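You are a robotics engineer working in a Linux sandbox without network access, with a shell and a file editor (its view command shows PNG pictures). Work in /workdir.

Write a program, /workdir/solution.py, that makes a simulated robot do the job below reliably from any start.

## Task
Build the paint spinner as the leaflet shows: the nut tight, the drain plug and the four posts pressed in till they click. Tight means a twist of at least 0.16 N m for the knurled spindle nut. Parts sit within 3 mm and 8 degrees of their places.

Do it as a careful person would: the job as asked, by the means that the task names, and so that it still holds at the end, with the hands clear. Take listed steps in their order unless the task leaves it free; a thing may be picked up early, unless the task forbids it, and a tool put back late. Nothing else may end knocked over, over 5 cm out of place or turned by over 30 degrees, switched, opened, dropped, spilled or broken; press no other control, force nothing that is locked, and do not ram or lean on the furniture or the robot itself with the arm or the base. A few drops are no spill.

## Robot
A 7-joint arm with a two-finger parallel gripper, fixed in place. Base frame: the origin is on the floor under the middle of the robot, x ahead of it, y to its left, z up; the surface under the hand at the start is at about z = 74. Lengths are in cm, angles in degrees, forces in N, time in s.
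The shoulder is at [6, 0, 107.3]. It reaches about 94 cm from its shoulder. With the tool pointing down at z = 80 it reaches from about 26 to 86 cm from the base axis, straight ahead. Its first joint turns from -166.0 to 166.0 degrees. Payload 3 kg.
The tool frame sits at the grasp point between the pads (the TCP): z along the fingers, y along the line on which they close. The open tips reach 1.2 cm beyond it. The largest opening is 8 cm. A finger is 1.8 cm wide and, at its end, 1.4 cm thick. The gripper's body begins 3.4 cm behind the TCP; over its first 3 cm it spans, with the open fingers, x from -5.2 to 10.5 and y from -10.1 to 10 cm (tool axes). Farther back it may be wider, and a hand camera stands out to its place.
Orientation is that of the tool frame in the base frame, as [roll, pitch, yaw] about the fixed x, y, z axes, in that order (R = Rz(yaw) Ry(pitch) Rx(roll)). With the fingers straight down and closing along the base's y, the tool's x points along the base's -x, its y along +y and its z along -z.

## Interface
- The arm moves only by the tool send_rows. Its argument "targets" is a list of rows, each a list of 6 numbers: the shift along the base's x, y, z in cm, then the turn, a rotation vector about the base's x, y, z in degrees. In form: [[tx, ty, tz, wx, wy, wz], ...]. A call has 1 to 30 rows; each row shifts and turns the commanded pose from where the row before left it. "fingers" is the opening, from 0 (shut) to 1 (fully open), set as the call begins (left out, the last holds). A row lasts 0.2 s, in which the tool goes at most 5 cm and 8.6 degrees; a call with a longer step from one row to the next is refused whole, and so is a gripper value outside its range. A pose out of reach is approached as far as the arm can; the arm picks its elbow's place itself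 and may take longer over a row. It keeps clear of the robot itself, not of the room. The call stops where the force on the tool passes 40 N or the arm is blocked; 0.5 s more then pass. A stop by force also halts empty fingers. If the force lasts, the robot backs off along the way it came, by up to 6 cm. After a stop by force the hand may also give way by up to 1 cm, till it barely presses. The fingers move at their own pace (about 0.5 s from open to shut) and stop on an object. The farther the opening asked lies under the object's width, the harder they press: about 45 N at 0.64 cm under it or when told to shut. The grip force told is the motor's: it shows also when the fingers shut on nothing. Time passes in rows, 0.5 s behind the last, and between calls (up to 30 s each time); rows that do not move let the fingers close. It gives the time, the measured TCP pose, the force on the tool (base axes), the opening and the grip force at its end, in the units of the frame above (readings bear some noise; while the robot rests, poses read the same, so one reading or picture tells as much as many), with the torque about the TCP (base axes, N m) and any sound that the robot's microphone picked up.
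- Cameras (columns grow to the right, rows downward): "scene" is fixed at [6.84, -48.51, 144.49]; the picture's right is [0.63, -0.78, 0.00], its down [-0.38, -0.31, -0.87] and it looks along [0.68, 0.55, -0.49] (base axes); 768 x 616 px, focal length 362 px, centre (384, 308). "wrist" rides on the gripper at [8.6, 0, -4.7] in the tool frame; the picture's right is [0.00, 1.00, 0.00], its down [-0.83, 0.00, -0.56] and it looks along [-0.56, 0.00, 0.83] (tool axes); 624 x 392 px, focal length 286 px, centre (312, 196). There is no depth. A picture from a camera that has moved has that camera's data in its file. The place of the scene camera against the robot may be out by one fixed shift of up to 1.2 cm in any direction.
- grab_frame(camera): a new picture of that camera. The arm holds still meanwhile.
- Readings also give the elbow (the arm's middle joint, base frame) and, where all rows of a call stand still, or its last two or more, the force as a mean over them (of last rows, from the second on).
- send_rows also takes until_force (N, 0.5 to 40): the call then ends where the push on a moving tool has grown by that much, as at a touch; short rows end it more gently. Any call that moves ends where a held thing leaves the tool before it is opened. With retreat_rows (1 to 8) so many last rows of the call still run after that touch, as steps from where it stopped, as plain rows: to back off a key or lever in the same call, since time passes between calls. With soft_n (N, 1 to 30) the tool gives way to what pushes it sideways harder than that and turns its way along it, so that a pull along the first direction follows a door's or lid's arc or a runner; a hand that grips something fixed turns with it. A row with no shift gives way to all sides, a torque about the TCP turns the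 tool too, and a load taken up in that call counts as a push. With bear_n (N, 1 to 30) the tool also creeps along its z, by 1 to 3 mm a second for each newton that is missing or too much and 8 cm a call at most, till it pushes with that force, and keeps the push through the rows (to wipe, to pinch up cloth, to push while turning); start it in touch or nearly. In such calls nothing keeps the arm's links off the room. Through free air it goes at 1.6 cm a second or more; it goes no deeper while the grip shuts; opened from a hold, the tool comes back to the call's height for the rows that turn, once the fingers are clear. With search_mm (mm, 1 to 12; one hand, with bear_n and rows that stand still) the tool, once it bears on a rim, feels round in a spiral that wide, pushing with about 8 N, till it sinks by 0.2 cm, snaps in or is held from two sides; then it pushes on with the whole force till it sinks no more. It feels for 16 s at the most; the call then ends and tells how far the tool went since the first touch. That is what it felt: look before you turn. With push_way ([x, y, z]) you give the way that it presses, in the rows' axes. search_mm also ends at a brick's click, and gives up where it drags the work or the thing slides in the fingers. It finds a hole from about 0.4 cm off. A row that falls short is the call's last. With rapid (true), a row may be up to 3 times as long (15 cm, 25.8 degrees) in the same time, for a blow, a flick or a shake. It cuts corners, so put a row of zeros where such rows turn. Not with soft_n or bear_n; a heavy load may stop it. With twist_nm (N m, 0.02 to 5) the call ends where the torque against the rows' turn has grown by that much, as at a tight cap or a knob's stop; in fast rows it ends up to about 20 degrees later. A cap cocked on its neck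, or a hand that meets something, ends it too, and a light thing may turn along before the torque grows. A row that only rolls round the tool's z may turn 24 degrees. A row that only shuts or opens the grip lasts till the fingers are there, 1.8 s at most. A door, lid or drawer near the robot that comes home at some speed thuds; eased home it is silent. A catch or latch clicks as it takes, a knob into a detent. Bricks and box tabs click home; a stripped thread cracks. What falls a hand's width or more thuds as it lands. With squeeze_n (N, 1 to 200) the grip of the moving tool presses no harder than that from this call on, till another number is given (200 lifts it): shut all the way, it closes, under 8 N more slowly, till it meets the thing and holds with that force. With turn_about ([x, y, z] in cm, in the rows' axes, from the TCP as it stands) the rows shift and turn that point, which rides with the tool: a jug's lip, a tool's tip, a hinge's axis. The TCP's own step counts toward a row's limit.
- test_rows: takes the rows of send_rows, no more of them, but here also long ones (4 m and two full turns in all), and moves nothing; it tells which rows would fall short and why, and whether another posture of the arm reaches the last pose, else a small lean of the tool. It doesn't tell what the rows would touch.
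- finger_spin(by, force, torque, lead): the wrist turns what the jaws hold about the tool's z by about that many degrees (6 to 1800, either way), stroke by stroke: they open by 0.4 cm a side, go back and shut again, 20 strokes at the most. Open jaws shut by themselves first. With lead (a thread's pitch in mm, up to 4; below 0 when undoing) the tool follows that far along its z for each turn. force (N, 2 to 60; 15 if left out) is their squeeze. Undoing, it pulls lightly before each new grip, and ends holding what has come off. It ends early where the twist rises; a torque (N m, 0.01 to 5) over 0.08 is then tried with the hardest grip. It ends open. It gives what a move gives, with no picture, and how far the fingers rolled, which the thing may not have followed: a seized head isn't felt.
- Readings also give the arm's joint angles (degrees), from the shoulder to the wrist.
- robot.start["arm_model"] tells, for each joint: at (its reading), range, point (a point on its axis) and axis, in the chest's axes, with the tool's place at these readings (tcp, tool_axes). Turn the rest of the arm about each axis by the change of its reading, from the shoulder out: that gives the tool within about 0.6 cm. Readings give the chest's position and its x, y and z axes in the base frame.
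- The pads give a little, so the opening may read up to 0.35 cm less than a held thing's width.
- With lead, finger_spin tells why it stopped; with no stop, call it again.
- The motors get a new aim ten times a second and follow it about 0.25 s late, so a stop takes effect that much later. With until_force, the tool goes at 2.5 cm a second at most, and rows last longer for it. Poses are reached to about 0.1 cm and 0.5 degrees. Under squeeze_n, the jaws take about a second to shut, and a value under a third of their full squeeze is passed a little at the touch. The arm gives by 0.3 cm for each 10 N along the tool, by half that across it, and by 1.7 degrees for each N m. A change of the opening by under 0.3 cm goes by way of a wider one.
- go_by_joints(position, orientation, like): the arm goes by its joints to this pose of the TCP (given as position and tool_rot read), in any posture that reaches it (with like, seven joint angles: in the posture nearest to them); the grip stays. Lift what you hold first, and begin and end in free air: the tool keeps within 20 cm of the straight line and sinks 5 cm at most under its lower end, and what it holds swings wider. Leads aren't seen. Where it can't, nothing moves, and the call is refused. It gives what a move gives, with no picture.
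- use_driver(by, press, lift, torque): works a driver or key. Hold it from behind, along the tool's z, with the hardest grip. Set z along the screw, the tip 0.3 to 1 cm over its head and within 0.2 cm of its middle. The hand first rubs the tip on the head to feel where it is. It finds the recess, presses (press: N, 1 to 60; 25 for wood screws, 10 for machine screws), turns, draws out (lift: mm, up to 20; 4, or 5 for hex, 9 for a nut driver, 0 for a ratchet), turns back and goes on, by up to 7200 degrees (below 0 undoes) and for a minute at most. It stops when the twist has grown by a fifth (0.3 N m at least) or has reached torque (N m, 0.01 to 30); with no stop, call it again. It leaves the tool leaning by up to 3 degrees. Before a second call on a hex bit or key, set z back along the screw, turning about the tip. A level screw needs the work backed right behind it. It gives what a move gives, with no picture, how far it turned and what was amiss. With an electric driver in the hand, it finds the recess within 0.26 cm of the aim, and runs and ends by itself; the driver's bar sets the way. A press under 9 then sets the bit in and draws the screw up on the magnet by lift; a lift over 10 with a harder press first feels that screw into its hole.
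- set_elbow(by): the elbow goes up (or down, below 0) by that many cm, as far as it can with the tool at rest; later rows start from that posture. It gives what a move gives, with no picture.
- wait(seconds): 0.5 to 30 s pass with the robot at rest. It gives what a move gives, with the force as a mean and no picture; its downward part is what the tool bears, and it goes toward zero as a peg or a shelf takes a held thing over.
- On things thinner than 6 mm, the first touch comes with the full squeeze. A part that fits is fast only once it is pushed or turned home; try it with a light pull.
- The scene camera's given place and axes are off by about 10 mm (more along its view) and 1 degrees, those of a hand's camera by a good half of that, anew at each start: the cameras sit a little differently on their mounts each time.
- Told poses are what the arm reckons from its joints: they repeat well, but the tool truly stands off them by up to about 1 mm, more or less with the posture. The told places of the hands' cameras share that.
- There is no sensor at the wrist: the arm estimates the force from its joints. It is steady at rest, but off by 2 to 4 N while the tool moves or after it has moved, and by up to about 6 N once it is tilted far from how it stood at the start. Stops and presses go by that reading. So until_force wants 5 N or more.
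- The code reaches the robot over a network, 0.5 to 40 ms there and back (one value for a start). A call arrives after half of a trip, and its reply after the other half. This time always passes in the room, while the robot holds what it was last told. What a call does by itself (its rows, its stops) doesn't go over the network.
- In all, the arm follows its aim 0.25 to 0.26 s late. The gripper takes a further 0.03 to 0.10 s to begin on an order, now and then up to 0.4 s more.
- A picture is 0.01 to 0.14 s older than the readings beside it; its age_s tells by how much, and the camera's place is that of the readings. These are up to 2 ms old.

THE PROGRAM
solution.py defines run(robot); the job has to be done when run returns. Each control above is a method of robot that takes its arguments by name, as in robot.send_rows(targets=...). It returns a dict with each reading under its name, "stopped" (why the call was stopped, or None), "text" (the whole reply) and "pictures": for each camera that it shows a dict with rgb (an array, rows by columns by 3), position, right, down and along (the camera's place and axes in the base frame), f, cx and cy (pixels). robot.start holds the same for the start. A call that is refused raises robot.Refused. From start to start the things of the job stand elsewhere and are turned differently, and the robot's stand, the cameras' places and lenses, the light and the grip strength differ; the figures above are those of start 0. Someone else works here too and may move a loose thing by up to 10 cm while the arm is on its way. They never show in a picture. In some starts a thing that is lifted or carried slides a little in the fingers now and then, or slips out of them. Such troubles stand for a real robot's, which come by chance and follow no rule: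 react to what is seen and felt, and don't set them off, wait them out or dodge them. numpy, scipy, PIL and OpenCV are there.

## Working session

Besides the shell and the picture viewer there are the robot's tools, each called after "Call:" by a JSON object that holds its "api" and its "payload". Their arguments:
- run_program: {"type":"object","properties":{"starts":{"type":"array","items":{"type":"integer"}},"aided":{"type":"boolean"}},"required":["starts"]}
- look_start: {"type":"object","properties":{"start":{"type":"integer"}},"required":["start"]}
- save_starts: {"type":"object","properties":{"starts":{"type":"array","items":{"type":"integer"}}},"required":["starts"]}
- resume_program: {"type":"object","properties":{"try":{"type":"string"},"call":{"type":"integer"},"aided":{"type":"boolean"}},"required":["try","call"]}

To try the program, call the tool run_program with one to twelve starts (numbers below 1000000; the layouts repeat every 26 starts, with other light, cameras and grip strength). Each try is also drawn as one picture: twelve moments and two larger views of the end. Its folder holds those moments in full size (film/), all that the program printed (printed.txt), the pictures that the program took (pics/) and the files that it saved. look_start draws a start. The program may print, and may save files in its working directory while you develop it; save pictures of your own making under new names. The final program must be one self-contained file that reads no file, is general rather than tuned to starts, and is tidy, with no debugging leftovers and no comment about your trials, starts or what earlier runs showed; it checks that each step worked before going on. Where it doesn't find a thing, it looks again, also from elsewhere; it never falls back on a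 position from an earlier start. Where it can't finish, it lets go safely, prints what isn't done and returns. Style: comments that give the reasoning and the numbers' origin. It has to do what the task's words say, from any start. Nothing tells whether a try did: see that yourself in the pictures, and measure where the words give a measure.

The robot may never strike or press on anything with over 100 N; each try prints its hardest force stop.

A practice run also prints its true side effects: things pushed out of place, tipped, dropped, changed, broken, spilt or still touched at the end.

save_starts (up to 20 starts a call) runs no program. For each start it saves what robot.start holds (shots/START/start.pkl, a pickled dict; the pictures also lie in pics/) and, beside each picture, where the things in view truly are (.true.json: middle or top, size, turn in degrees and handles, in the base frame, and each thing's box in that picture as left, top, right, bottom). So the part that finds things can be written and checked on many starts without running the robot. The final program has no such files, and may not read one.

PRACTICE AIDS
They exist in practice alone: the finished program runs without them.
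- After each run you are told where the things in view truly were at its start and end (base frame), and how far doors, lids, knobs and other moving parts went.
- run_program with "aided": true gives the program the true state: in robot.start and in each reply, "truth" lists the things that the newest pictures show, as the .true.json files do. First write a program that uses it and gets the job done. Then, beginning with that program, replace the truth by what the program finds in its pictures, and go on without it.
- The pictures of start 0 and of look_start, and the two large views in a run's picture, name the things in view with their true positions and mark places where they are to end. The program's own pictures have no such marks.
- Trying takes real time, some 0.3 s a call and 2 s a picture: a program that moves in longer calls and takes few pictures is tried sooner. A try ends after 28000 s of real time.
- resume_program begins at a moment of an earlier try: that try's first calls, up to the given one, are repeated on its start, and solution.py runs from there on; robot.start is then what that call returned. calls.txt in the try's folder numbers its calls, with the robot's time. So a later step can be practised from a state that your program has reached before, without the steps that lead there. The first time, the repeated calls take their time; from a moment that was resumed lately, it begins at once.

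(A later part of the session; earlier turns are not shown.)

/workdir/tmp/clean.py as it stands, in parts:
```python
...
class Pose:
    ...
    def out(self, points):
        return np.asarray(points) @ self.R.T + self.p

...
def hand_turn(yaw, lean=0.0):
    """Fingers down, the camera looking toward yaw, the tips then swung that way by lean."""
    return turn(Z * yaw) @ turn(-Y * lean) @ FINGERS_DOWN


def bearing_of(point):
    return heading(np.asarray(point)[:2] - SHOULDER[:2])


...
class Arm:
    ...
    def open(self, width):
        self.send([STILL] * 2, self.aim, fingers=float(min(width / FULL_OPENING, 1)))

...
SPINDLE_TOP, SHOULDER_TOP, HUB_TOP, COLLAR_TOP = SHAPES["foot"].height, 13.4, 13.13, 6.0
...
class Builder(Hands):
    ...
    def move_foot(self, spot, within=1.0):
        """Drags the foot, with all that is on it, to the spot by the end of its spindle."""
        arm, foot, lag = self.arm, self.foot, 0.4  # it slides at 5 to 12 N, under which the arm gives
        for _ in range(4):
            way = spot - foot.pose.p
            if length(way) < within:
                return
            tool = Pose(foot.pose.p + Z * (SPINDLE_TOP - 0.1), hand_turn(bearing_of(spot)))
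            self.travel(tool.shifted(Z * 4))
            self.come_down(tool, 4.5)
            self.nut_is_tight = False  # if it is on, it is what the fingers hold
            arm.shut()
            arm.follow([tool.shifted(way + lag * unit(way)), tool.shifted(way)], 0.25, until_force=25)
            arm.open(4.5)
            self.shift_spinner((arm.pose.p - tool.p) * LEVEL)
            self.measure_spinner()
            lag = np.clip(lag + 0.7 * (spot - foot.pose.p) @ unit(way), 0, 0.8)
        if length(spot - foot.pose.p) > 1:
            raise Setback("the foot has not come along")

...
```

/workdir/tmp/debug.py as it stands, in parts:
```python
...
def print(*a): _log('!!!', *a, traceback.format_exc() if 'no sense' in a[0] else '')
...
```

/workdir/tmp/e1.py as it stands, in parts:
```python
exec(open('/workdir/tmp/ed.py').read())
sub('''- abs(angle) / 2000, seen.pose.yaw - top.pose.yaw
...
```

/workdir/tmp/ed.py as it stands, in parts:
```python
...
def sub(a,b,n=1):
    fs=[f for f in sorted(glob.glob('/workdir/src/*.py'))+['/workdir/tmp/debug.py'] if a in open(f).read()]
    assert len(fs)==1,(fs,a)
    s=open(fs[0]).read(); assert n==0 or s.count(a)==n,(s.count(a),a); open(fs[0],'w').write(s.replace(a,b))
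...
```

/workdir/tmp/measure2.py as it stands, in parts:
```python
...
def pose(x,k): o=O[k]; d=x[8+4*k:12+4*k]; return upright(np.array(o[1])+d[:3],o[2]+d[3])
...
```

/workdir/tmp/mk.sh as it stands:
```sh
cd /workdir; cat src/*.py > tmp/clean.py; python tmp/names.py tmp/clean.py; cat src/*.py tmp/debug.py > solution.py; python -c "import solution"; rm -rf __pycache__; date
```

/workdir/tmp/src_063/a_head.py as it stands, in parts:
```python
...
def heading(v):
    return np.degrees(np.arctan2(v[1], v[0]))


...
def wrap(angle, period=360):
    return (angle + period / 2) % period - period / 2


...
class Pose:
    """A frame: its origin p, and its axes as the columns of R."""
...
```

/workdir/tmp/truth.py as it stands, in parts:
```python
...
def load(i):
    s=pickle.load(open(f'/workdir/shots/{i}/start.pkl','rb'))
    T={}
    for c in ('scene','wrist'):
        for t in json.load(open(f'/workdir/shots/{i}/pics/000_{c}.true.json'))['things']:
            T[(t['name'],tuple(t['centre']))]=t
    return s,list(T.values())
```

```bash
cd /workdir && python - <<'E'
import pickle
R=pickle.load(open('runs/064_start215/rec.pkl','rb'))
r=R[40]; print(r.keys()); print(type(r['truth'])); print(list(r['truth'].items())[:2])
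E
grep -E "^ *(138[3-7]|141[01]|2340|2366) " runs/064_start205/io.txt | cut -c1-600
```

```text
dict_keys(['n', 'tags', 'lens', 'tint', 'opening', 'tool', 'truth', 'fixtures', 'built', 'loose', 'missing', 'held', 'grip', 'back'])
<class 'dict'>
[('bowl', [{'name': 'splash bowl', 'centre': [62.0, 58.0, 76.5], 'size': [24.0, 24.0, 5.0], 'yaw': 50.0, 'tilt': 0, 'foot_top_z': [74.0, 79.0]}]), ('sleeve', [{'name': 'spacer sleeve', 'centre': [48.9, -5.5, 74.7], 'size': [2.2, 2.2, 1.5], 'yaw': -33.0, 'tilt': 0, 'foot_top_z': [74.0, 75.5]}])]
1383 send_r {'targets': ([0.0, 0.0, 0.0, 0.0, 0.0, 0.0], 2), 'fingers': 0.0} -> 2266.3 [59.98, 4.41, 82.36] [179.8, 15.0, -80.2] F [1.7, -1.9, -0.6] T [0.27, 0.19, -0.01] w 0.0 14.9 j [-3, 24, 5, 126, 23, 34, -118]  
1384 send_r {'targets': ([0.0, 0.0, -5.4, 0.0, 0.0, 0.0], 11), 'until_force': 6} -> 2269.0 [59.99, 4.39, 76.94] [179.8, 15.0, -80.2] F [0.2, -2.4, 2.8] T [0.14, -0.01, 0.07] w 0.0 15.8 j [-4, 32, 6, 124, 25, 28, -120]  
1385 send_r {'targets': ([0.0, 0.0, -0.6, 0.0, 0.0, 0.0], 5), 'until_force': 6} -> 2270.5 [59.98, 4.42, 76.33] [179.8, 15.0, -80.2] F [0.6, -1.4, 1.3] T [0.21, 0.15, 0.1] w 0.0 15.6 j [-4, 33, 7, 124, 25, 28, -120]  
1386 send_r {'targets': ([8.44, 1.45, 0.0, 0.0, 0.0, 0.0], 30), 'until_force': 20} -> 2274.1 [63.62, 5.05, 76.44] [179.8, 15.0, -80.3] F [1.9, -1.9, 1.2] T [0.16, 0.19, 0.05] w 0.0 0.0 j [-2, 36, 6, 116, 22, 32, -117] stopped in row 16: the force on the tool passed its limit at 40 N (the readings are from after the stop); the commanded pose is now the measured one 
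1387 send_r {'targets': ([0.0, 0.0, 9.06, 0.0, 0.0, 0.0], 4)} -> 2275.5 [63.59, 5.08, 85.58] [179.8, 14.9, -80.3] F [1.0, -2.6, 0.7] T [0.31, 0.12, -0.09] w 0.0 0.1 j [-2, 25, 5, 119, 20, 40, -113]  
1410 send_r {'targets': ([0.0, 0.0, -0.6, 0.0, 0.0, 0.0], 5), 'until_force': 6} -> 2309.9 [64.14, 4.43, 76.41] [180.0, 15.0, -74.4] F [0.4, -2.3, 0.5] T [0.25, 0.03, 0.11] w 0.0 14.9 j [-1, 37, 3, 114, 23, 34, -123]  
1411 send_r {'targets': ([5.78, 1.61, 0.0, 0.0, 0.0, 0.0], 22), 'until_force': 20} -> 2312.8 [66.78, 5.19, 76.47] [180.0, 14.9, -74.4] F [2.5, -1.1, 0.8] T [0.09, 0.23, 0.09] w 0.0 0.0 j [0, 40, 3, 108, 21, 37, -121] stopped in row 12: the force on the tool passed its limit at 40 N (the readings are from after the stop); the commanded pose is now the measured one 
2340 send_r {'targets': ([0.7, -5.96, 0.0, 0.0, 0.0, 0.0], 21), 'until_force': 20} -> 4290.8 [84.88, 5.46, 76.16] [179.9, 0.2, -173.4] F [1.9, -2.0, -1.4] T [0.14, 0.24, 0.0] w 0.0 0.1 j [7, 74, -6, 45, 7, 61, -5] stopped in row 13: the force on the tool passed its limit at 40 N (the readings are from after the stop); the commanded pose is now the measured one 
2366 send_r {'targets': ([-2.31, -3.78, 0.0, 0.0, 0.0, 0.0], 15), 'until_force': 20} -> 4341.3 [84.21, -2.16, 76.64] [-179.9, -45.9, 58.6] F [1.8, -1.3, -0.6] T [0.11, 0.05, 0.17] w 0.0 0.1 j [-12, 64, 6, 71, 59, 44, 68] stopped in row 3: the force on the tool passed its limit at 40 N (the readings are from after the stop); the commanded pose is now the measured one 
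```

```bash
cd /workdir && cat src/f_motion.py
```

```text
# ---------------------------------------------------------------- the arm

# From the arm model: the shoulder, the two links, and the wrist's place behind and beside the TCP.
SHOULDER = np.array([6.0, 0.0, 107.3])
UPPER_ARM, UPPER_ARM_BEND, FOREARM, FOREARM_BEND = 32.66, 14.6, 39.28, 12.1
WRIST_BACK, WRIST_SIDE = 20.7, 8.8
# Its joints' ranges, less a margin, and less the stretched elbow and twisted wrist where rows go astray.
JOINT_RANGES = np.array([(-160, -97, -160, 33, -110, -24, -198), (160, 97, 160, 168, 110, 170, 108)])
EASY_RANGE = 80  # how far from the shoulder the fingers still come straight down on the table
WRIST_GIVE = 1.7  # degrees for each N m
FINGERS_DOWN = np.diag([-1.0, 1.0, -1.0])
FULL_OPENING = 8.0
STILL = [0.0] * 6
SQUEEZE = 27  # ample for the heaviest part, and within any gripper's strength
TIP = 1.17  # how far the fingertips reach beyond the TCP, as felt on the table


def hand_turn(yaw, lean=0.0):
    """Fingers down, the camera looking toward yaw, the tips then swung that way by lean."""
    return turn(Z * yaw) @ turn(-Y * lean) @ FINGERS_DOWN


def bearing_of(point):
    return heading(np.asarray(point)[:2] - SHOULDER[:2])


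def range_of(point):
    return length(np.asarray(point)[..., :2] - SHOULDER[:2])


def around(bearing, distance, z):
    return np.r_[SHOULDER[:2], z] + toward(bearing) * distance


Posture = collections.namedtuple("Posture", "joints wrist forearm")


@functools.lru_cache(maxsize=4)
def posture(tool):
    """The arm with its elbow up: its joint angles (the fourth 0 beyond reach) and two links' frames."""
    knuckle = tool.p - WRIST_BACK * tool.axis - SHOULDER
    outward = swing(-Z, tool.axis) @ toward(heading(knuckle))
    angles = np.radians(np.arange(-100, 101, 2))
    side = np.outer(np.cos(angles), outward) + np.outer(np.sin(angles), np.cross(tool.axis, outward))
    wrist = knuckle - WRIST_SIDE * side
    span = length(wrist)
    rise = np.arcsin(wrist[:, 2] / span)
    corner = [np.arccos(np.clip((a * a + span ** 2 - b * b) / (2 * a * span), -1, 1))
              for a, b in ((UPPER_ARM, FOREARM), (FOREARM, UPPER_ARM))]
    upper = rise + corner[0] + np.radians(UPPER_ARM_BEND)
    lower = rise - corner[1] - np.radians(FOREARM_BEND)
    level = unit(wrist * LEVEL)
    forearm = level * np.cos(lower)[:, None] + np.outer(np.sin(lower), Z)
    # The sixth joint's axis has to be square to the forearm.
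    hinge = np.cross(tool.axis, side)
    k = np.argmin(abs(np.sum(hinge * forearm, 1)) + 0.03 * abs(angles))
    across = np.cross(level[k], Z)
    joints = np.degrees([
        np.arctan2(level[k, 1], level[k, 0]), np.pi / 2 - upper[k], 0,
        (upper[k] - lower[k]) * (span[k] < UPPER_ARM + FOREARM - 0.25),
        np.arctan2(np.cross(across, hinge[k]) @ forearm[k], across @ hinge[k]),
        np.arctan2(forearm[k] @ side[k], forearm[k] @ tool.axis),
        np.arctan2(side[k] @ tool.R[:, 1], -side[k] @ tool.R[:, 0])])
    joints[6] = wrap(joints[6] + 45) - 45
    frames = [np.c_[np.cross(hinge[k], z), hinge[k], z] for z in (tool.axis, forearm[k])]
    return Posture(joints, *(Pose(SHOULDER + wrist[k], R) for R in frames))


def strain(tool):
    """0 for a pose in easy reach, growing toward the joints' ends, and endless beyond them."""
    j = posture(tool).joints
    spare = np.r_[j - JOINT_RANGES[0], JOINT_RANGES[1] - j]
    return np.inf if spare.min() < 0 else np.sum(np.maximum(1 - spare / 20, 0))


def to_polar(tool):
    """Bearing, range, height, lean (2) and roll: the values in which ways are drawn straight.

    That keeps a way within reach, and the roll on the side that the last joint allows.
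    """
    bearing = bearing_of(tool.p)
    local = turn(-Z * bearing) @ tool.R
    lean = swing(-Z, local[:, 2])
    roll = heading(-(lean.T @ local)[:, 0])
    seventh = posture(tool).joints[6]
    return np.r_[bearing, range_of(tool.p), tool.p[2], turn_of(lean)[:2], wrap(roll + seventh) - seventh]


def from_polar(v):
    return Pose(around(*v[:3]), turn(Z * v[0]) @ turn([v[3], v[4], 0]) @ hand_turn(v[5]))


def sweep(start, goal, step):
    """The poses of a way round the robot, no more than a row apart."""
    a, b = to_polar(start), to_polar(goal)
    d = b - a
    distance = length(np.array([np.radians(d[0]) * max(a[1], b[1]), d[1], d[2]]))
    n = int(max(distance / step, (abs(d[0] + d[5]) + length(d[3:5])) / 7.5)) + 1
    return [from_polar(a + d * (k + 1) / n) for k in range(n)]


def rows_between(a, b, step=4.9):
    """Equal rows from one pose to another, just within a row's limits of 5 cm and 8.6 degrees."""
    change = np.r_[b.p - a.p, turn_of(b.R @ a.R.T)]
    n = int(max(length(change[:3]) / step, length(change[3:]) / 8.5)) + 1
    return [(change / n).tolist()] * n


def viewpoint(point, yaw, lean, distance):
    """The tool pose that has the point in the middle of the picture, at that distance."""
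    R = hand_turn(yaw, lean)
    return Pose(point - R @ MOUNT.out(Z * distance), R)


class Setback(Exception):
    """A step has not worked, and may be tried again."""


class Arm:
    """The robot's controls, with the latest readings and the pose that was last commanded."""

    def __init__(self, robot):
        self.robot, self.lens, self.clicked = robot, Lens(), False
        self.note(robot.start)
        self.aim = self.pose

    def note(self, reply):
        self.reply = reply
        self.pose = Pose(reply["position"],
                         Rotation.from_euler("xyz", reply["tool_rot"], degrees=True).as_matrix())
        self.opening = reply["grip_width"]
        self.stopped = reply["stopped"] or ""
        self.clicked |= "snap" in str(reply.get("heard", ""))

    def send(self, rows, goal, **options):
        """Runs the rows that lead to the goal; tells whether the tool got there."""
        for k in range(0, len(rows), 30):
            self.note(self.robot.send_rows(targets=rows[k:k + 30], **options))
            if self.stopped:
                break
        arrived = not self.stopped and self.near(goal, 0.8, 2.5)
        self.aim = goal if arrived else self.pose
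        return arrived

    def near(self, goal, distance, angle):
        return length(goal.p - self.pose.p) < distance and length(turn_of(goal.R @ self.pose.R.T)) < angle

    def follow(self, poses, step=4.9, **options):
        rows = [row for a, b in zip([self.aim] + poses, poses) for row in rows_between(a, b, step)]
        return self.send(rows, poses[-1], **options)

    def settle(self, goal, within=(0.06, 0.06, 0.12)):
        """Makes up for what the joints' friction leaves short of a nearby goal.

        Each move scatters by about 0.035 cm of itself, so only a part of the error is taken off.
        """
        for _ in range(5):
            if np.any(abs(goal.p - self.pose.p) > within):
                self.send([[*map(float, 0.6 * (goal.p - self.pose.p)), 0.0, 0.0, 0.0]], goal)
        self.aim = goal

    def feel(self, goal, step, force=6):
        """Goes to the goal unless it meets something; 6 N is just over the force's error."""
        return self.follow([goal], step, until_force=force)

    def approach(self, goal, step):
        """Feels along a way that ought to be free. The force's error can feign a touch, so it tries twice."""
        return self.feel(goal, step) or self.feel(goal, step, 9)

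    def press(self, force, search):
        """Bears down, and feels round for a way in if the part sits on a rim."""
        self.send([STILL] * 3, self.aim, bear_n=force, search_mm=search, push_way=[0, 0, -1])
        self.aim = self.pose

    def square_up(self, limit):
        """Rows let the elbow drift sideways, which would end at a joint's limit: bring it back up."""
        if abs(self.reply["joint angles"][2]) > limit:
            angles = Rotation.from_matrix(self.aim.R).as_euler("xyz", degrees=True)
            with contextlib.suppress(self.robot.Refused):
                self.note(self.robot.go_by_joints(position=self.aim.p.tolist(), orientation=angles.tolist(),
                                                  like=posture(self.aim).joints.tolist()))

    def spin(self, angle, torque, lead):
        self.note(self.robot.finger_spin(by=angle, force=SQUEEZE, torque=torque, lead=lead))
        self.aim = self.pose

    def open(self, width):
        self.send([STILL] * 2, self.aim, fingers=float(min(width / FULL_OPENING, 1)))

    def shut(self):
        """Softly at first, so that a part lines itself up with the pads."""
        for squeeze in (6, SQUEEZE):
            self.send([STILL] * 6, self.aim, fingers=0.0, squeeze_n=squeeze)

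    def look(self):
        return View(self.robot.grab_frame(camera="wrist")["pictures"]["wrist"], self.lens, self.opening)
```

```bash
cd /workdir && cat > tmp/footyaw.py <<'E'
import pickle,sys,glob,numpy as np
for d in sorted(glob.glob('runs/'+sys.argv[1])):
    try: R=pickle.load(open(d+'/rec.pkl','rb'))
    except Exception: continue
    last=None; out=[]
    for r in R:
        for t in (r.get('truth') or {}).get('foot',[]):
            y=t['yaw']
            if last is None or abs(y-last[0])>=1.5: out.append('%s..%d:%.0f(%s n=%d)'%(last and last[1],r['n'],y,'/'.join(r['tags'][1:3]),len(r['built']))) ; last=[y,r['n']]
            last[1]=r['n']
    if len(out)>1: print(d,out[1:],out[0][-30:])
E
python tmp/footyaw.py '06[0124]*'
```

```text
runs/060_start169 ['107..124:-40(measure_foot/measure_spinner n=1)', '234..277:-45(measure_foot/measure_spinner n=1)', '1190..1204:-50(measure_spinner/move_foot n=12)'] 45(measure_foot/find_foot n=0)
runs/060_start170 ['360..381:-86(put_in/mount n=7)', '855..870:-94(measure_spinner/move_foot n=7)', '943..957:-89(measure_spinner/move_foot n=8)'] ..10:-90(find_foot/survey n=0)
runs/061_start187 ['428..442:-139(measure_spinner/move_foot n=8)', '446..458:-143(measure_spinner/move_foot n=8)', '525..537:-141(measure_spinner/move_foot n=9)', '541..553:-138(measure_spinner/move_foot n=9)'] ..6:-135(find_foot/survey n=0)
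runs/061_start189 ['70..87:-87(measure_foot/measure_spinner n=1)', '103..142:-81(measure_foot/measure_spinner n=1)'] ..11:-90(find_foot/survey n=0)
runs/062_start201 ['114..131:-131(measure_foot/measure_spinner n=1)', '148..165:-128(measure_foot/measure_spinner n=1)', '216..232:-125(measure_foot/measure_spinner n=1)'] 35(measure_foot/find_foot n=0)
runs/064_start205 ['1191..1203:-87(measure_spinner/move_foot n=14)', '1224..1237:-89(measure_spinner/move_foot n=14)', '1341..1354:-85(measure_spinner/move_foot n=14)', '1514..1526:-88(measure_spinner/move_foot n=14)'] e..9:-90(find_foot/survey n=0)
runs/064_start208 ['132..148:-88(measure_foot/measure_spinner n=1)'] 90(measure_foot/find_foot n=0)
runs/064_start215 ['69..86:-88(measure_foot/measure_spinner n=1)', '102..141:-82(measure_foot/measure_spinner n=1)'] ..11:-90(find_foot/survey n=0)
```

```bash
cd /workdir && cat src/h_bench.py
```

```text
# ---------------------------------------------------------------- the table and what is on it

# Large and bright things are looked for first, since each one found explains pixels away.
PARTS = ("bowl", "red arm", "yellow arm", "shield", "hub", "plug", "sleeve", "nut",
         "red post", "red post", "yellow post", "yellow post", "bearing", "washer")
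AREA = lattice(np.arange(-15, 115, 0.4), np.arange(-105, 105, 0.4), [TABLE])[:, :, 0]
# The sides from which a thing is looked at, as (yaw from its bearing, lean).
TWO_SIDES = ((-45, -10), (45, -10))
THREE_SIDES = ((-60, -10), (0, -10), (60, -10))
ALL_SIDES = ((-90, 10), (-45, -20), (0, 0), (45, 15), (90, -20), (140, -20))
LENS_SPREAD = 0.8  # about how far the camera may be off on its mount, in cm and in degrees
# The heights of the faces that a fallen part may come to lie on.
LEDGES = {"foot": 1.88, "bowl": BOWL_FLOOR, **{kind: SHAPES[kind].height for kind in ("rack", "red arm", "yellow arm")}}
HEADROOM = 5.5  # over the table, on every way: no loose part is as tall, wherever it has been put


class Bench:
    """What is known to be on the table, and the hand's ways above it."""

    def __init__(self, robot):
        self.arm = Arm(robot)
        self.fixtures, self.built, self.loose = [], [], []
        self.shunned = []  # spots that look free, but have proved awkward
        self.missing, self.vain_searches, self.doubted = [Thing(kind) for kind in PARTS], 0, np.zeros(3)
        self.foot = self.table = self.back = self.held = self.grip = self.held_width = None

    def others(self, *things):
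        return without(self.fixtures + self.built + self.loose, self.held, *things)

    def fitted(self, kind):
        return [thing for thing in self.built if thing.kind == kind]

    def obstacles(self, *left_out):
        return Obstacles(self.others(*left_out), self.arm.lens)

    def lose(self, part):
        """Counts the part as missing. It keeps its pose, where the search for it will begin."""
        if part in self.loose:
            self.loose.remove(part)
            self.missing.append(part)

    def ground(self, points):
        """The points, each set down on the first ledge below it, or else on the table."""
        lowered = np.where(Z > 0, TABLE, points)
        for thing in self.others():
            if thing.kind in LEDGES and thing.pose.tilt < 3:
                level = np.where(Z > 0, thing.pose.p[2] + LEDGES[thing.kind], points)
                over = (thing.shape.gap(thing.pose.into(level - Z * 0.1)) < 0) & (level[..., 2] < points[..., 2])
                lowered = np.where(over[..., None], np.maximum(level, lowered), lowered)
        return lowered

    def place(self, part, pose):
        part.pose = pose
        if part in self.missing:
            self.missing.remove(part)
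            self.loose.append(part)

    # ------------------------------------------------------------ moving

    def check_hold(self):
        """Keeps track of the held part, and notices if it has slipped out or swung round."""
        arm, part = self.arm, self.held
        if not part:
            return
        part.pose, empty = arm.pose @ self.grip.inverse(), min(self.held_width, part.shape.height) / 4
        if arm.opening > max(empty, self.held_width - 0.6):
            return
        arm.send([STILL] * 4, arm.aim)  # the fingers may still be closing
        if arm.opening < empty:
            self.held = None
            self.lose(part)
            raise Setback(f"the {part.kind} slipped out of the fingers")
        self.hold_by_faces(part)
        raise Setback(f"the {part.kind} has swung round in the fingers")

    def hold_by_faces(self, part):
        """Notes that a part has reared up between the pads, which were to hold it by its sides."""
        tool, axis = self.arm.pose, part.pose.axis
        across = tool.R[:, 1] * np.copysign(1, tool.R[:, 1] @ axis)
        part.put(part.centre + across * (across @ (tool.p - part.centre)), swing(axis, across) @ part.pose.R)
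        self.held, self.grip, self.held_width = part, part.pose.inverse() @ tool, self.arm.opening

    def check_move(self, arrived):
        """A move has worked if the hand has arrived and still has its load."""
        self.check_hold()
        if not arrived:
            raise Setback(f"the hand did not get through ({self.arm.stopped or 'it fell short'})")

    def is_free(self, tool, obstacles):
        if self.held:
            load = Thing(self.held.kind, tool @ self.grip.inverse())
            # A load may slide by 1 cm in the fingers, and a long one may tip as well.
            if load.lowest < TABLE + HEADROOM or obstacles.gap(load.shape, load.pose) < 1 + 0.3 * load.shape.ball:
                return False
        return tool.p[2] - TIP > TABLE + HEADROOM and obstacles.room(tool, FULL_OPENING, 0) > 1

    def raised(self, way):
        """The poses of a way, each raised till it is free; none if it is barred. A load stays low."""
        obstacles, heights = self.obstacles(), []
        for pose in way:
            levels = np.arange(max(TABLE + HEADROOM, 0 if self.held else pose.p[2]), TABLE + 60)
            heights.append(next((z for z in levels if self.is_free(pose.at_height(z), obstacles)), None))
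            if not heights[-1]:
                return []
        return [pose.at_height(z) for pose, z in zip(way, ndimage.maximum_filter1d(heights, 3))]

    def free_way(self, goal, step):
        """The poses from above the hand to above the goal.

        A load goes round by a corner rather than over something tall, so that it wouldn't fall far.
        """
        start = self.arm.aim
        ways = [sweep(start, goal, step)]
        for a, b in ((start, goal), (goal, start)) if self.held else ():
            corner = from_polar(np.r_[to_polar(a)[0], to_polar(b)[1:]])
            ways.append(sweep(start, corner, step) + sweep(corner, goal, step))
        ways = list(filter(None, (self.raised([start, *way]) for way in ways)))
        if not ways:
            raise Setback("there is no free way for the hand")
        return min(ways, key=lambda way: sum((pose.p[2] - TABLE) ** 2 for pose in way))

    def travel(self, goal):
        """Goes to a pose in free air. Empty fingers open on the way, out of the camera's sight."""
        arm, step = self.arm, 1.8 if self.held else 3.5
        start, *way = self.free_way(goal, step)
        if start.p[2] > arm.aim.p[2]:
            self.check_move(arm.follow([start], step / 1.5))
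        for k in range(0, len(way), 10):
            self.check_move(arm.follow(way[k:k + 10], 1.3 * step, **({} if self.held else {"fingers": 1.0})))
            arm.square_up(12)
        if length(goal.p - arm.aim.p) > 0.01:
            self.check_move(arm.follow([goal], step / 1.5))
        arm.settle(goal, 0.17)

    # ------------------------------------------------------------ looking

    def look(self):
        """Takes a picture, and notices any loose part that ought to show in it but doesn't."""
        view = self.arm.look()
        for part in without(self.loose, self.held):
            share, visible = colour_support(part, [view], self.fixtures + self.built + self.loose)
            if visible > 0.7 and share < 0.2 and length(part.centre - view.camera.p) < 40:
                self.lose(part)
        return view

    def views_of(self, point, distance, sides):
        """Pictures of the point from the given sides, or from as near to each as the hand can go."""
        obstacles, views = self.obstacles(), []
        for yaw, lean in sides if to_polar(self.arm.aim)[5] < 0 else sides[::-1]:
            options = (viewpoint(point, bearing_of(point) + yaw * share, lean + extra, distance + farther)
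                       for share in (1, 0.6, 0.3) for farther in (0, 4, 8) for extra in (0, 10, -10, 20, 30))
            pose = next((pose for pose in options if strain(pose) < 1.5 and self.is_free(pose, obstacles)), None)
            if pose:
                self.travel(pose)
                views.append(self.look())
        if not views:
            raise Setback("the camera can't be brought to the place")
        return views

    def views_along(self, bearings, distance, height, lean):
        """Pictures with the camera on an arc round the robot, taken from the nearer end on."""
        views = []
        for bearing in sorted(bearings, reverse=bool(bearing_of(self.arm.aim.p) > np.mean(bearings))):
            R = hand_turn(bearing, lean)
            self.travel(Pose(around(bearing, distance, TABLE + height) - R @ MOUNT.p, R))
            views.append(self.look())
        return views

    def views_of_table(self, again):
        """Two arcs of overlapping pictures over the table; a little elsewhere each time again."""
        bearings = heading((AREA[self.table & (abs(range_of(AREA) - 75) < 1)] - SHOULDER).T)
        low, high = np.percentile(bearings, (5, 95))
        stops = np.linspace(low, high, int((high - low) / 20) + 2 + again)
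        return (self.views_along(stops, 64 - 3 * again, 26, -12)
                + self.views_along((stops[1:] + stops[:-1]) / 2, 45 - 3 * again, 26, -12))

    def measure_foot(self, foot, lens_spread=0):
        """Looks at the foot from all sides, and fits it first by its colour, then by its edges."""
        views, level = self.views_of(foot.pose.p + Z * 9, 22, ALL_SIDES), (3, 3, 0, 0, 0, 0)
        fit([foot], views, level, (100, 30, 10), lens_spread=lens_spread, pair=View.match_patch)
        fit([foot], views, level, (6, 4, 2, 2), self.others(), lens_spread)
        return views

    def find_foot(self, again):
        """Finds the foot from afar. Measuring it tells how the camera sits on its mount, too."""
        lens = self.arm.lens
        lens.set(np.zeros(6))
        wide = self.views_along(np.linspace(-60, 90, 6 + again), 27 + 3 * again, 33, 0)
        lens.balance(wide)
        coarse = AREA[::3, ::3]
        for spot in Scan(wide, []).spots("foot", coarse, range_of(coarse) < 95)[:1 + again]:
            foot = Thing("foot", Pose(spot))
            close = self.measure_foot(foot, LENS_SPREAD)
            for view in wide + close:
                view.mask_fingers()
            if support(foot, close, []) > FOUND:
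                return foot, wide + close
            lens.set(np.zeros(6))
        raise Setback("the foot is not to be seen")

    def survey(self, again):
        """Maps the table: the foot, the leaflet, the wooden stand and the parts."""
        self.built = []
        self.foot, views = self.find_foot(again)
        self.built, self.table = [self.foot], Scan(views, []).table(AREA)
        views += self.views_of_table(again)
        fit([self.foot], views, STANDING, (5, 3, 2), lens_spread=LENS_SPREAD)
        scan = Scan(views, [self.foot])
        self.table = scan.table(AREA)
        leaflet = scan.leaflet(AREA, self.table)
        _, along, before = np.moveaxis(leaflet.pose.into(AREA), -1, 0)
        self.table &= ((before > 0.5) | (abs(along) > 22)) & (range_of(AREA) < 105)
        rack = Scan(views, [self.foot, leaflet]).find("rack", AREA, self.table)[1]
        if not rack:
            raise Setback("the wooden stand is not to be seen")
        self.back = leaflet.pose.yaw + wrap(rack.pose.yaw - leaflet.pose.yaw, 180)
        self.fixtures = [leaflet, rack] + [Thing(kind, upright(rack.pose.p, self.back) @ at) for kind, at in STAND]
        self.search(views, self.table)
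        # Many things at many depths tell the lens's place better than the foot alone.
        standing = [self.foot, rack] + [part for part in self.loose if part.pose.tilt < 0.01]
        fit(standing, views, STANDING, (3, 2), self.others(), lens_spread=LENS_SPREAD)
        for part in without(self.loose, *standing):
            fit([part], views, ANYHOW, (3, 2), self.others())

    def search(self, views, allowed):
        """Looks for the missing parts storey by storey: on the table, in the bowl, on the spinner's arms."""
        storeys = [self.ground(AREA + Z * ceiling) for ceiling in (2, 6, 20)]
        fresh = np.diff([storey[..., 2] for storey in storeys], axis=0, prepend=0) > 0
        for part in list(self.missing):
            scan = Scan(views, self.others())
            finds = [scan.find(part.kind, storey, new) for storey, new in zip(storeys, fresh & allowed) if new.any()]
            if part.shape.colour == GREY and self.fitted("bowl"):
                finds += [scan.trace(part.kind, storeys[k][fresh[k]]) for k in (1, 2) if fresh[k].any()]
            if part.pose.p.any():  # it may only have turned where it was
                finds.append(scan.identify(part.kind, np.r_[part.centre[:2], part.lowest]))
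            found = max([(FOUND, None), *finds], key=first)[1]
            if found:
                self.place(part, found.pose)

    def searches(self, part):
        """Yields views and the area to search in them: round the part's last place, then the whole table."""
        if part.pose.p.any():
            last = np.r_[part.centre[:2], TABLE]
            yield self.views_of(last, 30, THREE_SIDES), self.table & (length(AREA - last) < 22)
        for bowl in self.fitted("bowl"):  # which hides much, both inside and underneath
            yield self.views_of(bowl.centre, 26, ALL_SIDES), length(AREA - bowl.centre) < 22
        for again in (1, 2):
            yield self.views_of_table(again), self.table

    def seek(self, part):
        """Looks for a missing part till a close look bears a find out."""
        for views, allowed in self.searches(part):
            self.search(views, allowed)
            if part in self.loose and self.is_there(part):
                self.vain_searches = 0
                return
        self.vain_searches += 1
        raise Setback(f"the {part.kind} is not to be seen")

    def is_there(self, part):
        """Measures a loose part from close by. Tells whether it is still about where it was."""
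        views = self.views_of(part.centre, 16 + part.shape.ball, THREE_SIDES)
        scan = Scan(views, self.others(part))
        self.lose(part)
        score, seen = max(scan.judge(copy.copy(part), part.pose.tilt > 0.01),
                          scan.identify(part.kind, self.ground(part.centre + Z * 0.3)), key=first)
        if score > FOUND:
            self.place(part, seen.pose)
        return score > FOUND

    def inspect(self, part):
        if part in self.missing or not self.is_there(part):
            self.seek(part)

    def find_again(self, part):
        self.lose(part)
        self.seek(part)

    def clearance(self, part, points):
        """How far the points are from all else but the part, seen from above."""
        taken = np.vstack([self.obstacles(part).points, *self.shunned])
        return cKDTree(taken[:, :2]).query(points[..., :2])[0]

    def free_spot(self, part):
        """A place on the table, in easy reach and near the part, with room for it and the fingers."""
        inland = ndimage.distance_transform_edt(self.table)[::3, ::3] * length(AREA[1, 0] - AREA[0, 0])
        spots, inland = AREA[::3, ::3][inland > 0], inland[inland > 0]
        # It keeps 5 cm from the table's edge, and 6 from the rim of the bowl on the foot.
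        room = np.min([self.clearance(part, spots), inland - 5, length(spots - self.foot.pose.p) - 18], 0)
        remote = np.maximum(abs(range_of(spots) - 60) - 8, 0)
        merit = np.minimum(room - part.shape.ball, 6) - 0.2 * remote - 0.02 * length(spots - part.centre)
        return spots[merit.argmax()]
```

```bash
cd /workdir && cat tmp/ed.py && python - <<'E'
exec(open('tmp/ed.py').read())
sub('''            tool = Pose(foot.pose.p + Z * (SPINDLE_TOP - 0.1), hand_turn(bearing_of(spot)))
''','''            # The fingers close along the way: across it, the spindle would roll out from between them.
            yaw = bearing_of(spot) + wrap(heading(way) + 90 - bearing_of(spot), 180)
            tool = Pose(foot.pose.p + Z * (SPINDLE_TOP - 0.1), hand_turn(yaw))
''')
E
grep -n "def wrap" -A4 src/a_head.py; sh tmp/mk.sh; for r in 064_start215 062_start201 061_start187; do echo $r; grep -E "foot now|move_foot|bring_out" runs/$r/out.txt | sed 's/ \+/ /g' | cut -c1-120; done
```

```text
import glob
def sub(a,b,n=1):
    fs=[f for f in sorted(glob.glob('/workdir/src/*.py'))+['/workdir/tmp/debug.py'] if a in open(f).read()]
    assert len(fs)==1,(fs,a)
    s=open(fs[0]).read(); assert n==0 or s.count(a)==n,(s.count(a),a); open(fs[0],'w').write(s.replace(a,b))
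def between(a,z,b):
    fs=[f for f in sorted(glob.glob('/workdir/src/*.py')) if a in open(f).read()]
    assert len(fs)==1,(fs,a)
    s=open(fs[0]).read(); i=s.index(a); j=s.index(z,i+1) if z else len(s); open(fs[0],'w').write(s[:i]+b+s[j:])
62:def wrap(angle, period=360):
63-    return (angle + period / 2) % period - period / 2
64-
65-
66-def angle_between(a, b):
undefined: [] unused: []
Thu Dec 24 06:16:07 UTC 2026
064_start215
 69 bring_out washer
 102 foot now foot true [66.7, 34.9, 81.4] err [0.03 0.02 0.05] tilt 0/0
 158 foot now foot true [69.0, 28.1, 81.4] err [-0.01 0.01 0.05] tilt 0/0
062_start201
 73 bring_out sleeve
 114 bring_out sleeve
 182 foot now foot true [78.2, -20.7, 81.4] err [-0.14 -0.08 0.05] tilt 0/0
 282 foot now foot true [72.2, -25.5, 81.4] err [-0.11 -0.04 0.05] tilt 0/0
061_start187
 79 bring_out red arm
 107 bring_out nut
 428 bring_out yellow arm
 462 foot now foot true [63.5, -43.5, 81.4] err [-0.02 0.18 0.05] tilt 0/0
 557 foot now foot true [61.5, -36.0, 81.4] err [0.06 0.15 0.05] tilt 0/0
```

```bash
cd /workdir && awk '$1>=1310 && $1<=1326' runs/064_start205/calls.txt | tail -8; python tmp/res.py 064_start205 1325 'self.move_foot(self.home+toward(200)*8); self.move_foot(self.home,0.3); self.move_foot(self.home+toward(250)*8); self.move_foot(self.home,0.3); self.tighten()'
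```

```text
1319 2149.3 s send_rows
1320 2150.4 s send_rows
1321 2152.5 s send_rows
1322 2152.6 s grab_frame
1323 2155.2 s send_rows
1324 2156.5 s send_rows
1325 2156.5 s grab_frame
1326 2162.1 s send_rows
undefined: [] unused: []
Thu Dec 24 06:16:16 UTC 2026
```

Call:
{"api": "resume_program", "payload": {"try": "064_start205", "call": 1325, "aided": true}}

```text
start 205: the program ran to its end; ended at 2322 s after 86 calls; force stops 0; side effects: spin foot was pushed out of place; picture: runs/065_start205/film.png
truly, at the start (base frame, cm): splash bowl middle [69.2, 47.4, 76.5], turned 27.0 degrees; spacer sleeve middle [57.5, -12.5, 74.7], turned 13.0 degrees; ball bearing middle [59.6, -18.0, 74.5], turned -47.0 degrees; paint shield middle [40.6, -25.5, 74.6], turned 120.0 degrees; spinner hub middle [85.7, -34.6, 75.6], turned 170.0 degrees; wide washer middle [61.9, -26.0, 74.1], turned -57.0 degrees; red spinner arm middle [66.7, -3.9, 75.8], turned 2.0 degrees; yellow spinner arm middle [72.9, -12.2, 75.6], turned 16.0 degrees; drain plug middle [60.6, 5.0, 75.3], turned 61.0 degrees; red canvas post middle [53.8, -2.2, 76.0], turned -54.0 degrees; red canvas post middle [41.4, 3.9, 76.0], turned 42.0 degrees; yellow canvas post middle [87.7, -7.8, 75.6], turned -131.0 degrees; yellow canvas post middle [81.3, 14.3, 75.6], turned 84.0 degrees; knurled spindle nut middle [90.4, -2.7, 74.7], turned -71.0 degrees
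truly, at the end (base frame, cm): splash bowl middle [66.8, 12.1, 78.5], turned -85.0 degrees; spacer sleeve middle [66.7, 12.0, 80.9], turned 43.0 degrees; paint shield middle [66.8, 12.0, 83.3], turned 144.0 degrees; spinner hub middle [66.8, 12.0, 85.6], turned 5.0 degrees; wide washer middle [66.8, 12.0, 87.3], turned -21.0 degrees; red spinner arm middle [66.8, 12.1, 86.0], turned 95.0 degrees; yellow spinner arm middle [66.7, 12.1, 86.8], turned 5.0 degrees; drain plug middle [57.4, 11.3, 77.3], turned 165.0 degrees; red canvas post middle [66.1, 20.0, 87.7], turned -29.0 degrees; red canvas post middle [67.5, 4.1, 87.7], turned 5.0 degrees; yellow canvas post middle [74.7, 12.8, 88.1], turned 137.0 degrees; knurled spindle nut middle [66.8, 12.0, 88.2], turned -57.0 degrees; cast spinner foot middle [66.8, 12.0, 81.4], turned -85.0 degrees; leaflet middle [99.0, 31.5, 87.3], turned -89.0 degrees
```

```bash
cd /workdir && cat runs/065_start205/out.txt | sed 's/ \+/ /g' | cut -c1-200; grep -B2 -A1 "until_force': 25" runs/065_start205/io.txt | cut -c1-330
```

```text
 20 foot now foot true [62.0, 15.4, 81.4] err [-0.15 0.04 0.05] tilt 0/0
 30 ~ send_rows [66.39, 16.87, 88.77] F [0.1, -2.3, 2.5] w 2.7 stopped in row 22: the force on the tool changed by as much as was asked; the commanded pose now lies on the row's line, as far along as 
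 75 foot now foot true [69.1, 18.1, 81.4] err [ 0.01 -0.14 0.05] tilt 0/0
 86 !!! CRASH Traceback (most recent call last):
 File "solution.py", line 2329, in run
 try: _run(_Spy(robot))
 ~~~~^^^^^^^^^^^^^
 File "solution.py", line 2238, in run
 builder.build()
 ~~~~~~~~~~~~~^^
 File "solution.py", line 2351, in _build
 exec('self.move_foot(self.home+toward(200)*8); self.move_foot(self.home,0.3); self.move_foot(self.home+toward(250)*8); self.move_foot(self.home,0.3); self.tighten()',dict(globals(),self=self,P=P,go=g
 ~~~~^^^^^^^^^^^^^^^^^^^^^^^^^^^^^^^^^^^^^^^^^^^^^^^^^^^^^^^^^^^^^^^^^^^^^^^^^^^^^^^^^^^^^^^^^^^^^^^^^^^^^^^^^^^^^^^^^^^^^^^^^^^^^^^^^^^^^^^^^^^^^^^^^^^^^^^^^^^^^^^^^^^^^^^^^^^^^^^^^^^^^^^^^^^^^^^^^^^
 File "<string>", line 1, in <module>
 File "solution.py", line 2280, in g
 try: r=f(self,*a,**k)
 ~^^^^^^^^^^^^^
 File "solution.py", line 2019, in move_foot
 self.measure_spinner()
 ~~~~~~~~~~~~~~~~~~~~^^
 File "solution.py", line 1914, in measure_spinner
 views, bowl = self.views_of(self.foot.pose.p + Z * 12, 22, THREE_SIDES), self.fitted("bowl")[0]
 ~~~~~~~~~~~~~^^^^^^^^^^^^^^^^^^^^^^^^^^^^^^^^^^^^^^^^^^^^
 File "solution.py", line 1406, in views_of
 self.travel(pose)
 ~~~~~~~~~~~^^^^^^
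 File "solution.py", line 1379, in travel
 self.check_move(arm.follow([start], step / 1.5))
 ~~~~~~~~~~~~~~~^^^^^^^^^^^^^^^^^^^^^^^^^^^^^^^^^
 File "solution.py", line 1339, in check_move
 raise Setback(f"the hand did not get through ({self.arm.stopped or 'it fell short'})")
<run_path>.Setback: the hand did not get through (it fell short)

 86 END clock 2322.4 cpu 25 pictures 12
8 send_r {'targets': ([0.0, 0.0, 0.0, 0.0, 0.0, 0.0], 6), 'fingers': 0.0, 'squeeze_n': 6} -> 2171.0 [69.19, 18.0, 88.74] [-179.9, 0.1, 109.9] F [-3.3, -2.9, 0.3] T [0.25, 0.27, -0.13] w 2.77 5.2 j [16, 31, 0, 102, 0, 46, 86]  
9 send_r {'targets': ([0.0, 0.0, 0.0, 0.0, 0.0, 0.0], 6), 'fingers': 0.0, 'squeeze_n': 27} -> 2172.7 [69.19, 18.0, 88.74] [-179.9, 0.1, 109.9] F [-2.6, -2.2, -0.5] T [0.18, 0.24, -0.17] w 2.74 20.0 j [16, 31, 0, 102, 0, 46, 86]  
10 send_r {'targets': ([-6.96, -2.53, 0.0, 0.0, 0.0, 0.0], 30), 'until_force': 25} -> 2179.2 [62.85, 15.8, 88.96] [179.6, 0.1, 109.9] F [11.7, 2.1, 1.1] T [0.33, 0.04, 0.04] w 2.7 19.4 j [16, 21, -1, 119, 0, 40, 86]  
11 send_r {'targets': ([-0.55, -0.2, 0.0, 0.0, 0.0, 0.0], 6), 'until_force': 25} -> 2181.0 [61.98, 15.46, 88.99] [179.8, 0.1, 109.9] F [2.4, -1.5, 3.6] T [0.43, -0.07, -0.03] w 2.7 19.4 j [16, 20, -1, 121, 0, 39, 85]  
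12 send_r {'targets': ([0.0, 0.0, 0.0, 0.0, 0.0, 0.0], 2), 'fingers': 0.5625} -> 2181.9 [61.85, 15.44, 88.74] [179.8, 0.1, 109.9] F [-0.2, -3.2, 1.2] T [0.52, -0.05, 0.01] w 4.48 0.0 j [16, 20, -1, 121, 0, 39, 85]  
--
28 send_r {'targets': ([0.0, 0.0, 0.0, 0.0, 0.0, 0.0], 6), 'fingers': 0.0, 'squeeze_n': 6} -> 2210.4 [62.05, 15.38, 88.76] [-179.9, 0.1, 109.2] F [1.0, -2.2, 1.3] T [0.35, 0.1, -0.04] w 2.7 5.8 j [17, 20, -2, 120, 1, 39, 86]  
29 send_r {'targets': ([0.0, 0.0, 0.0, 0.0, 0.0, 0.0], 6), 'fingers': 0.0, 'squeeze_n': 27} -> 2212.1 [62.05, 15.38, 88.76] [-179.9, 0.1, 109.2] F [0.7, -2.2, 1.2] T [0.33, 0.08, 0.0] w 2.7 21.2 j [17, 20, -2, 121, 1, 39, 86]  
30 send_r {'targets': ([6.92, 2.39, 0.0, 0.0, 0.0, 0.0], 30), 'until_force': 25} -> 2217.0 [66.39, 16.87, 88.77] [-179.8, 0.1, 109.2] F [0.1, -2.3, 2.5] T [0.25, 0.05, 0.08] w 2.7 20.2 j [17, 27, -2, 110, 1, 44, 86] stopped in row 22: the force on the tool changed by as much as was asked; the commanded pose now lies on the row's
31 send_r {'targets': ([0.0, 0.0, 0.0, 0.0, 0.0, 0.0], 2), 'fingers': 0.5625} -> 2218.2 [66.39, 16.87, 88.77] [-179.8, 0.1, 109.2] F [0.7, -3.3, 1.2] T [0.38, 0.06, 0.04] w 4.48 0.1 j [17, 27, -2, 110, 1, 44, 86]  
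--
48 send_r {'targets': ([0.0, 0.0, 0.0, 0.0, 0.0, 0.0], 6), 'fingers': 0.0, 'squeeze_n': 6} -> 2248.1 [66.42, 16.84, 88.77] [-179.9, 0.1, 111.5] F [-1.4, -1.5, -0.2] T [0.19, -0.15, 0.05] w 2.74 5.5 j [17, 27, -2, 110, 1, 43, 84]  
49 send_r {'targets': ([0.0, 0.0, 0.0, 0.0, 0.0, 0.0], 6), 'fingers': 0.0, 'squeeze_n': 27} -> 2249.8 [66.42, 16.84, 88.77] [-179.9, 0.1, 111.4] F [-0.3, -1.2, 0.1] T [0.23, -0.09, 0.07] w 2.7 20.5 j [17, 27, -2, 110, 1, 43, 84]  
50 send_r {'targets': ([2.92, 1.15, 0.0, 0.0, 0.0, 0.0], 20), 'until_force': 25} -> 2254.4 [69.67, 18.06, 88.82] [-180.0, 0.1, 111.4] F [10.4, 1.6, 0.3] T [0.1, 0.06, -0.02] w 2.7 20.2 j [17, 32, -2, 101, 1, 47, 84]  
51 send_r {'targets': ([0.0, 0.0, 0.0, 0.0, 0.0, 0.0], 2), 'fingers': 0.5625} -> 2255.9 [69.68, 18.06, 88.82] [-180.0, 0.1, 111.4] F [0.3, -0.8, -0.6] T [0.12, 0.05, 0.01] w 4.48 0.0 j [17, 32, -2, 101, 1, 47, 84]  
--
65 send_r {'targets': ([0.0, 0.0, 0.0, 0.0, 0.0, 0.0], 6), 'fingers': 0.0, 'squeeze_n': 6} -> 2280.6 [69.66, 18.04, 88.78] [180.0, -0.1, -83.7] F [0.4, -1.9, 0.0] T [0.17, 0.05, 0.04] w 2.77 5.8 j [10, 32, 6, 101, -5, 47, -78]  
66 send_r {'targets': ([0.0, 0.0, 0.0, 0.0, 0.0, 0.0], 6), 'fingers': 0.0, 'squeeze_n': 27} -> 2282.3 [69.67, 18.04, 88.78] [180.0, -0.1, -83.7] F [0.7, -2.1, -0.1] T [0.19, 0.06, 0.04] w 2.77 20.1 j [10, 32, 6, 101, -5, 47, -78]  
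67 send_r {'targets': ([-0.37, -0.04, 0.0, 0.0, 0.0, 0.0], 7), 'until_force': 25} -> 2284.3 [69.12, 17.97, 88.78] [180.0, -0.1, -83.7] F [-6.7, -5.2, 4.1] T [0.36, 0.0, -0.09] w 2.77 20.8 j [10, 31, 6, 102, -5, 46, -77]  
68 send_r {'targets': ([0.0, 0.0, 0.0, 0.0, 0.0, 0.0], 2), 'fingers': 0.5625} -> 2285.8 [69.11, 17.96, 88.78] [180.0, -0.1, -83.7] F [0.6, -2.2, 1.1] T [0.38, -0.04, -0.07] w 4.45 0.0 j [10, 31, 6, 103, -5, 46, -77]  
--
81 send_r {'targets': ([0.0, 0.0, 0.0, 0.0, 0.0, 0.0], 6), 'fingers': 0.0, 'squeeze_n': 6} -> 2309.3 [69.13, 18.06, 88.66] [-179.9, 0.2, 161.3] F [4.8, -0.9, 0.5] T [0.3, 0.31, 0.02] w 2.77 5.9 j [23, 31, -7, 103, 5, 46, 32]  
82 send_r {'targets': ([0.0, 0.0, 0.0, 0.0, 0.0, 0.0], 6), 'fingers': 0.0, 'squeeze_n': 27} -> 2311.0 [69.13, 18.06, 88.66] [180.0, -0.1, 161.4] F [4.9, -0.6, 0.4] T [0.2, 0.32, 0.03] w 2.74 20.9 j [22, 32, -7, 102, 5, 46, 31]  
83 send_r {'targets': ([-2.35, -6.91, 0.0, 0.0, 0.0, 0.0], 30), 'until_force': 25} -> 2317.5 [66.93, 11.95, 88.91] [179.6, 0.0, 161.8] F [10.4, 16.0, 1.6] T [0.26, 0.36, -0.02] w 2.74 20.6 j [21, 26, -10, 112, 7, 43, 24]  
84 send_r {'targets': ([-0.18, -0.54, 0.0, 0.0, 0.0, 0.0], 6), 'until_force': 25} -> 2319.4 [66.72, 11.62, 89.14] [179.4, 0.2, 161.8] F [10.0, 19.5, 7.3] T [0.35, 0.14, 0.22] w 2.74 19.9 j [21, 25, -10, 112, 7, 42, 24]  
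85 send_r {'targets': ([0.0, 0.0, 0.0, 0.0, 0.0, 0.0], 2), 'fingers': 0.5625} -> 2321.4 [66.8, 11.99, 89.01] [179.6, 0.2, 162.2] F [1.1, -2.1, -0.2] T [0.32, 0.05, 0.04] w 4.52 0.1 j [21, 26, -10, 112, 7, 42, 24]  
```

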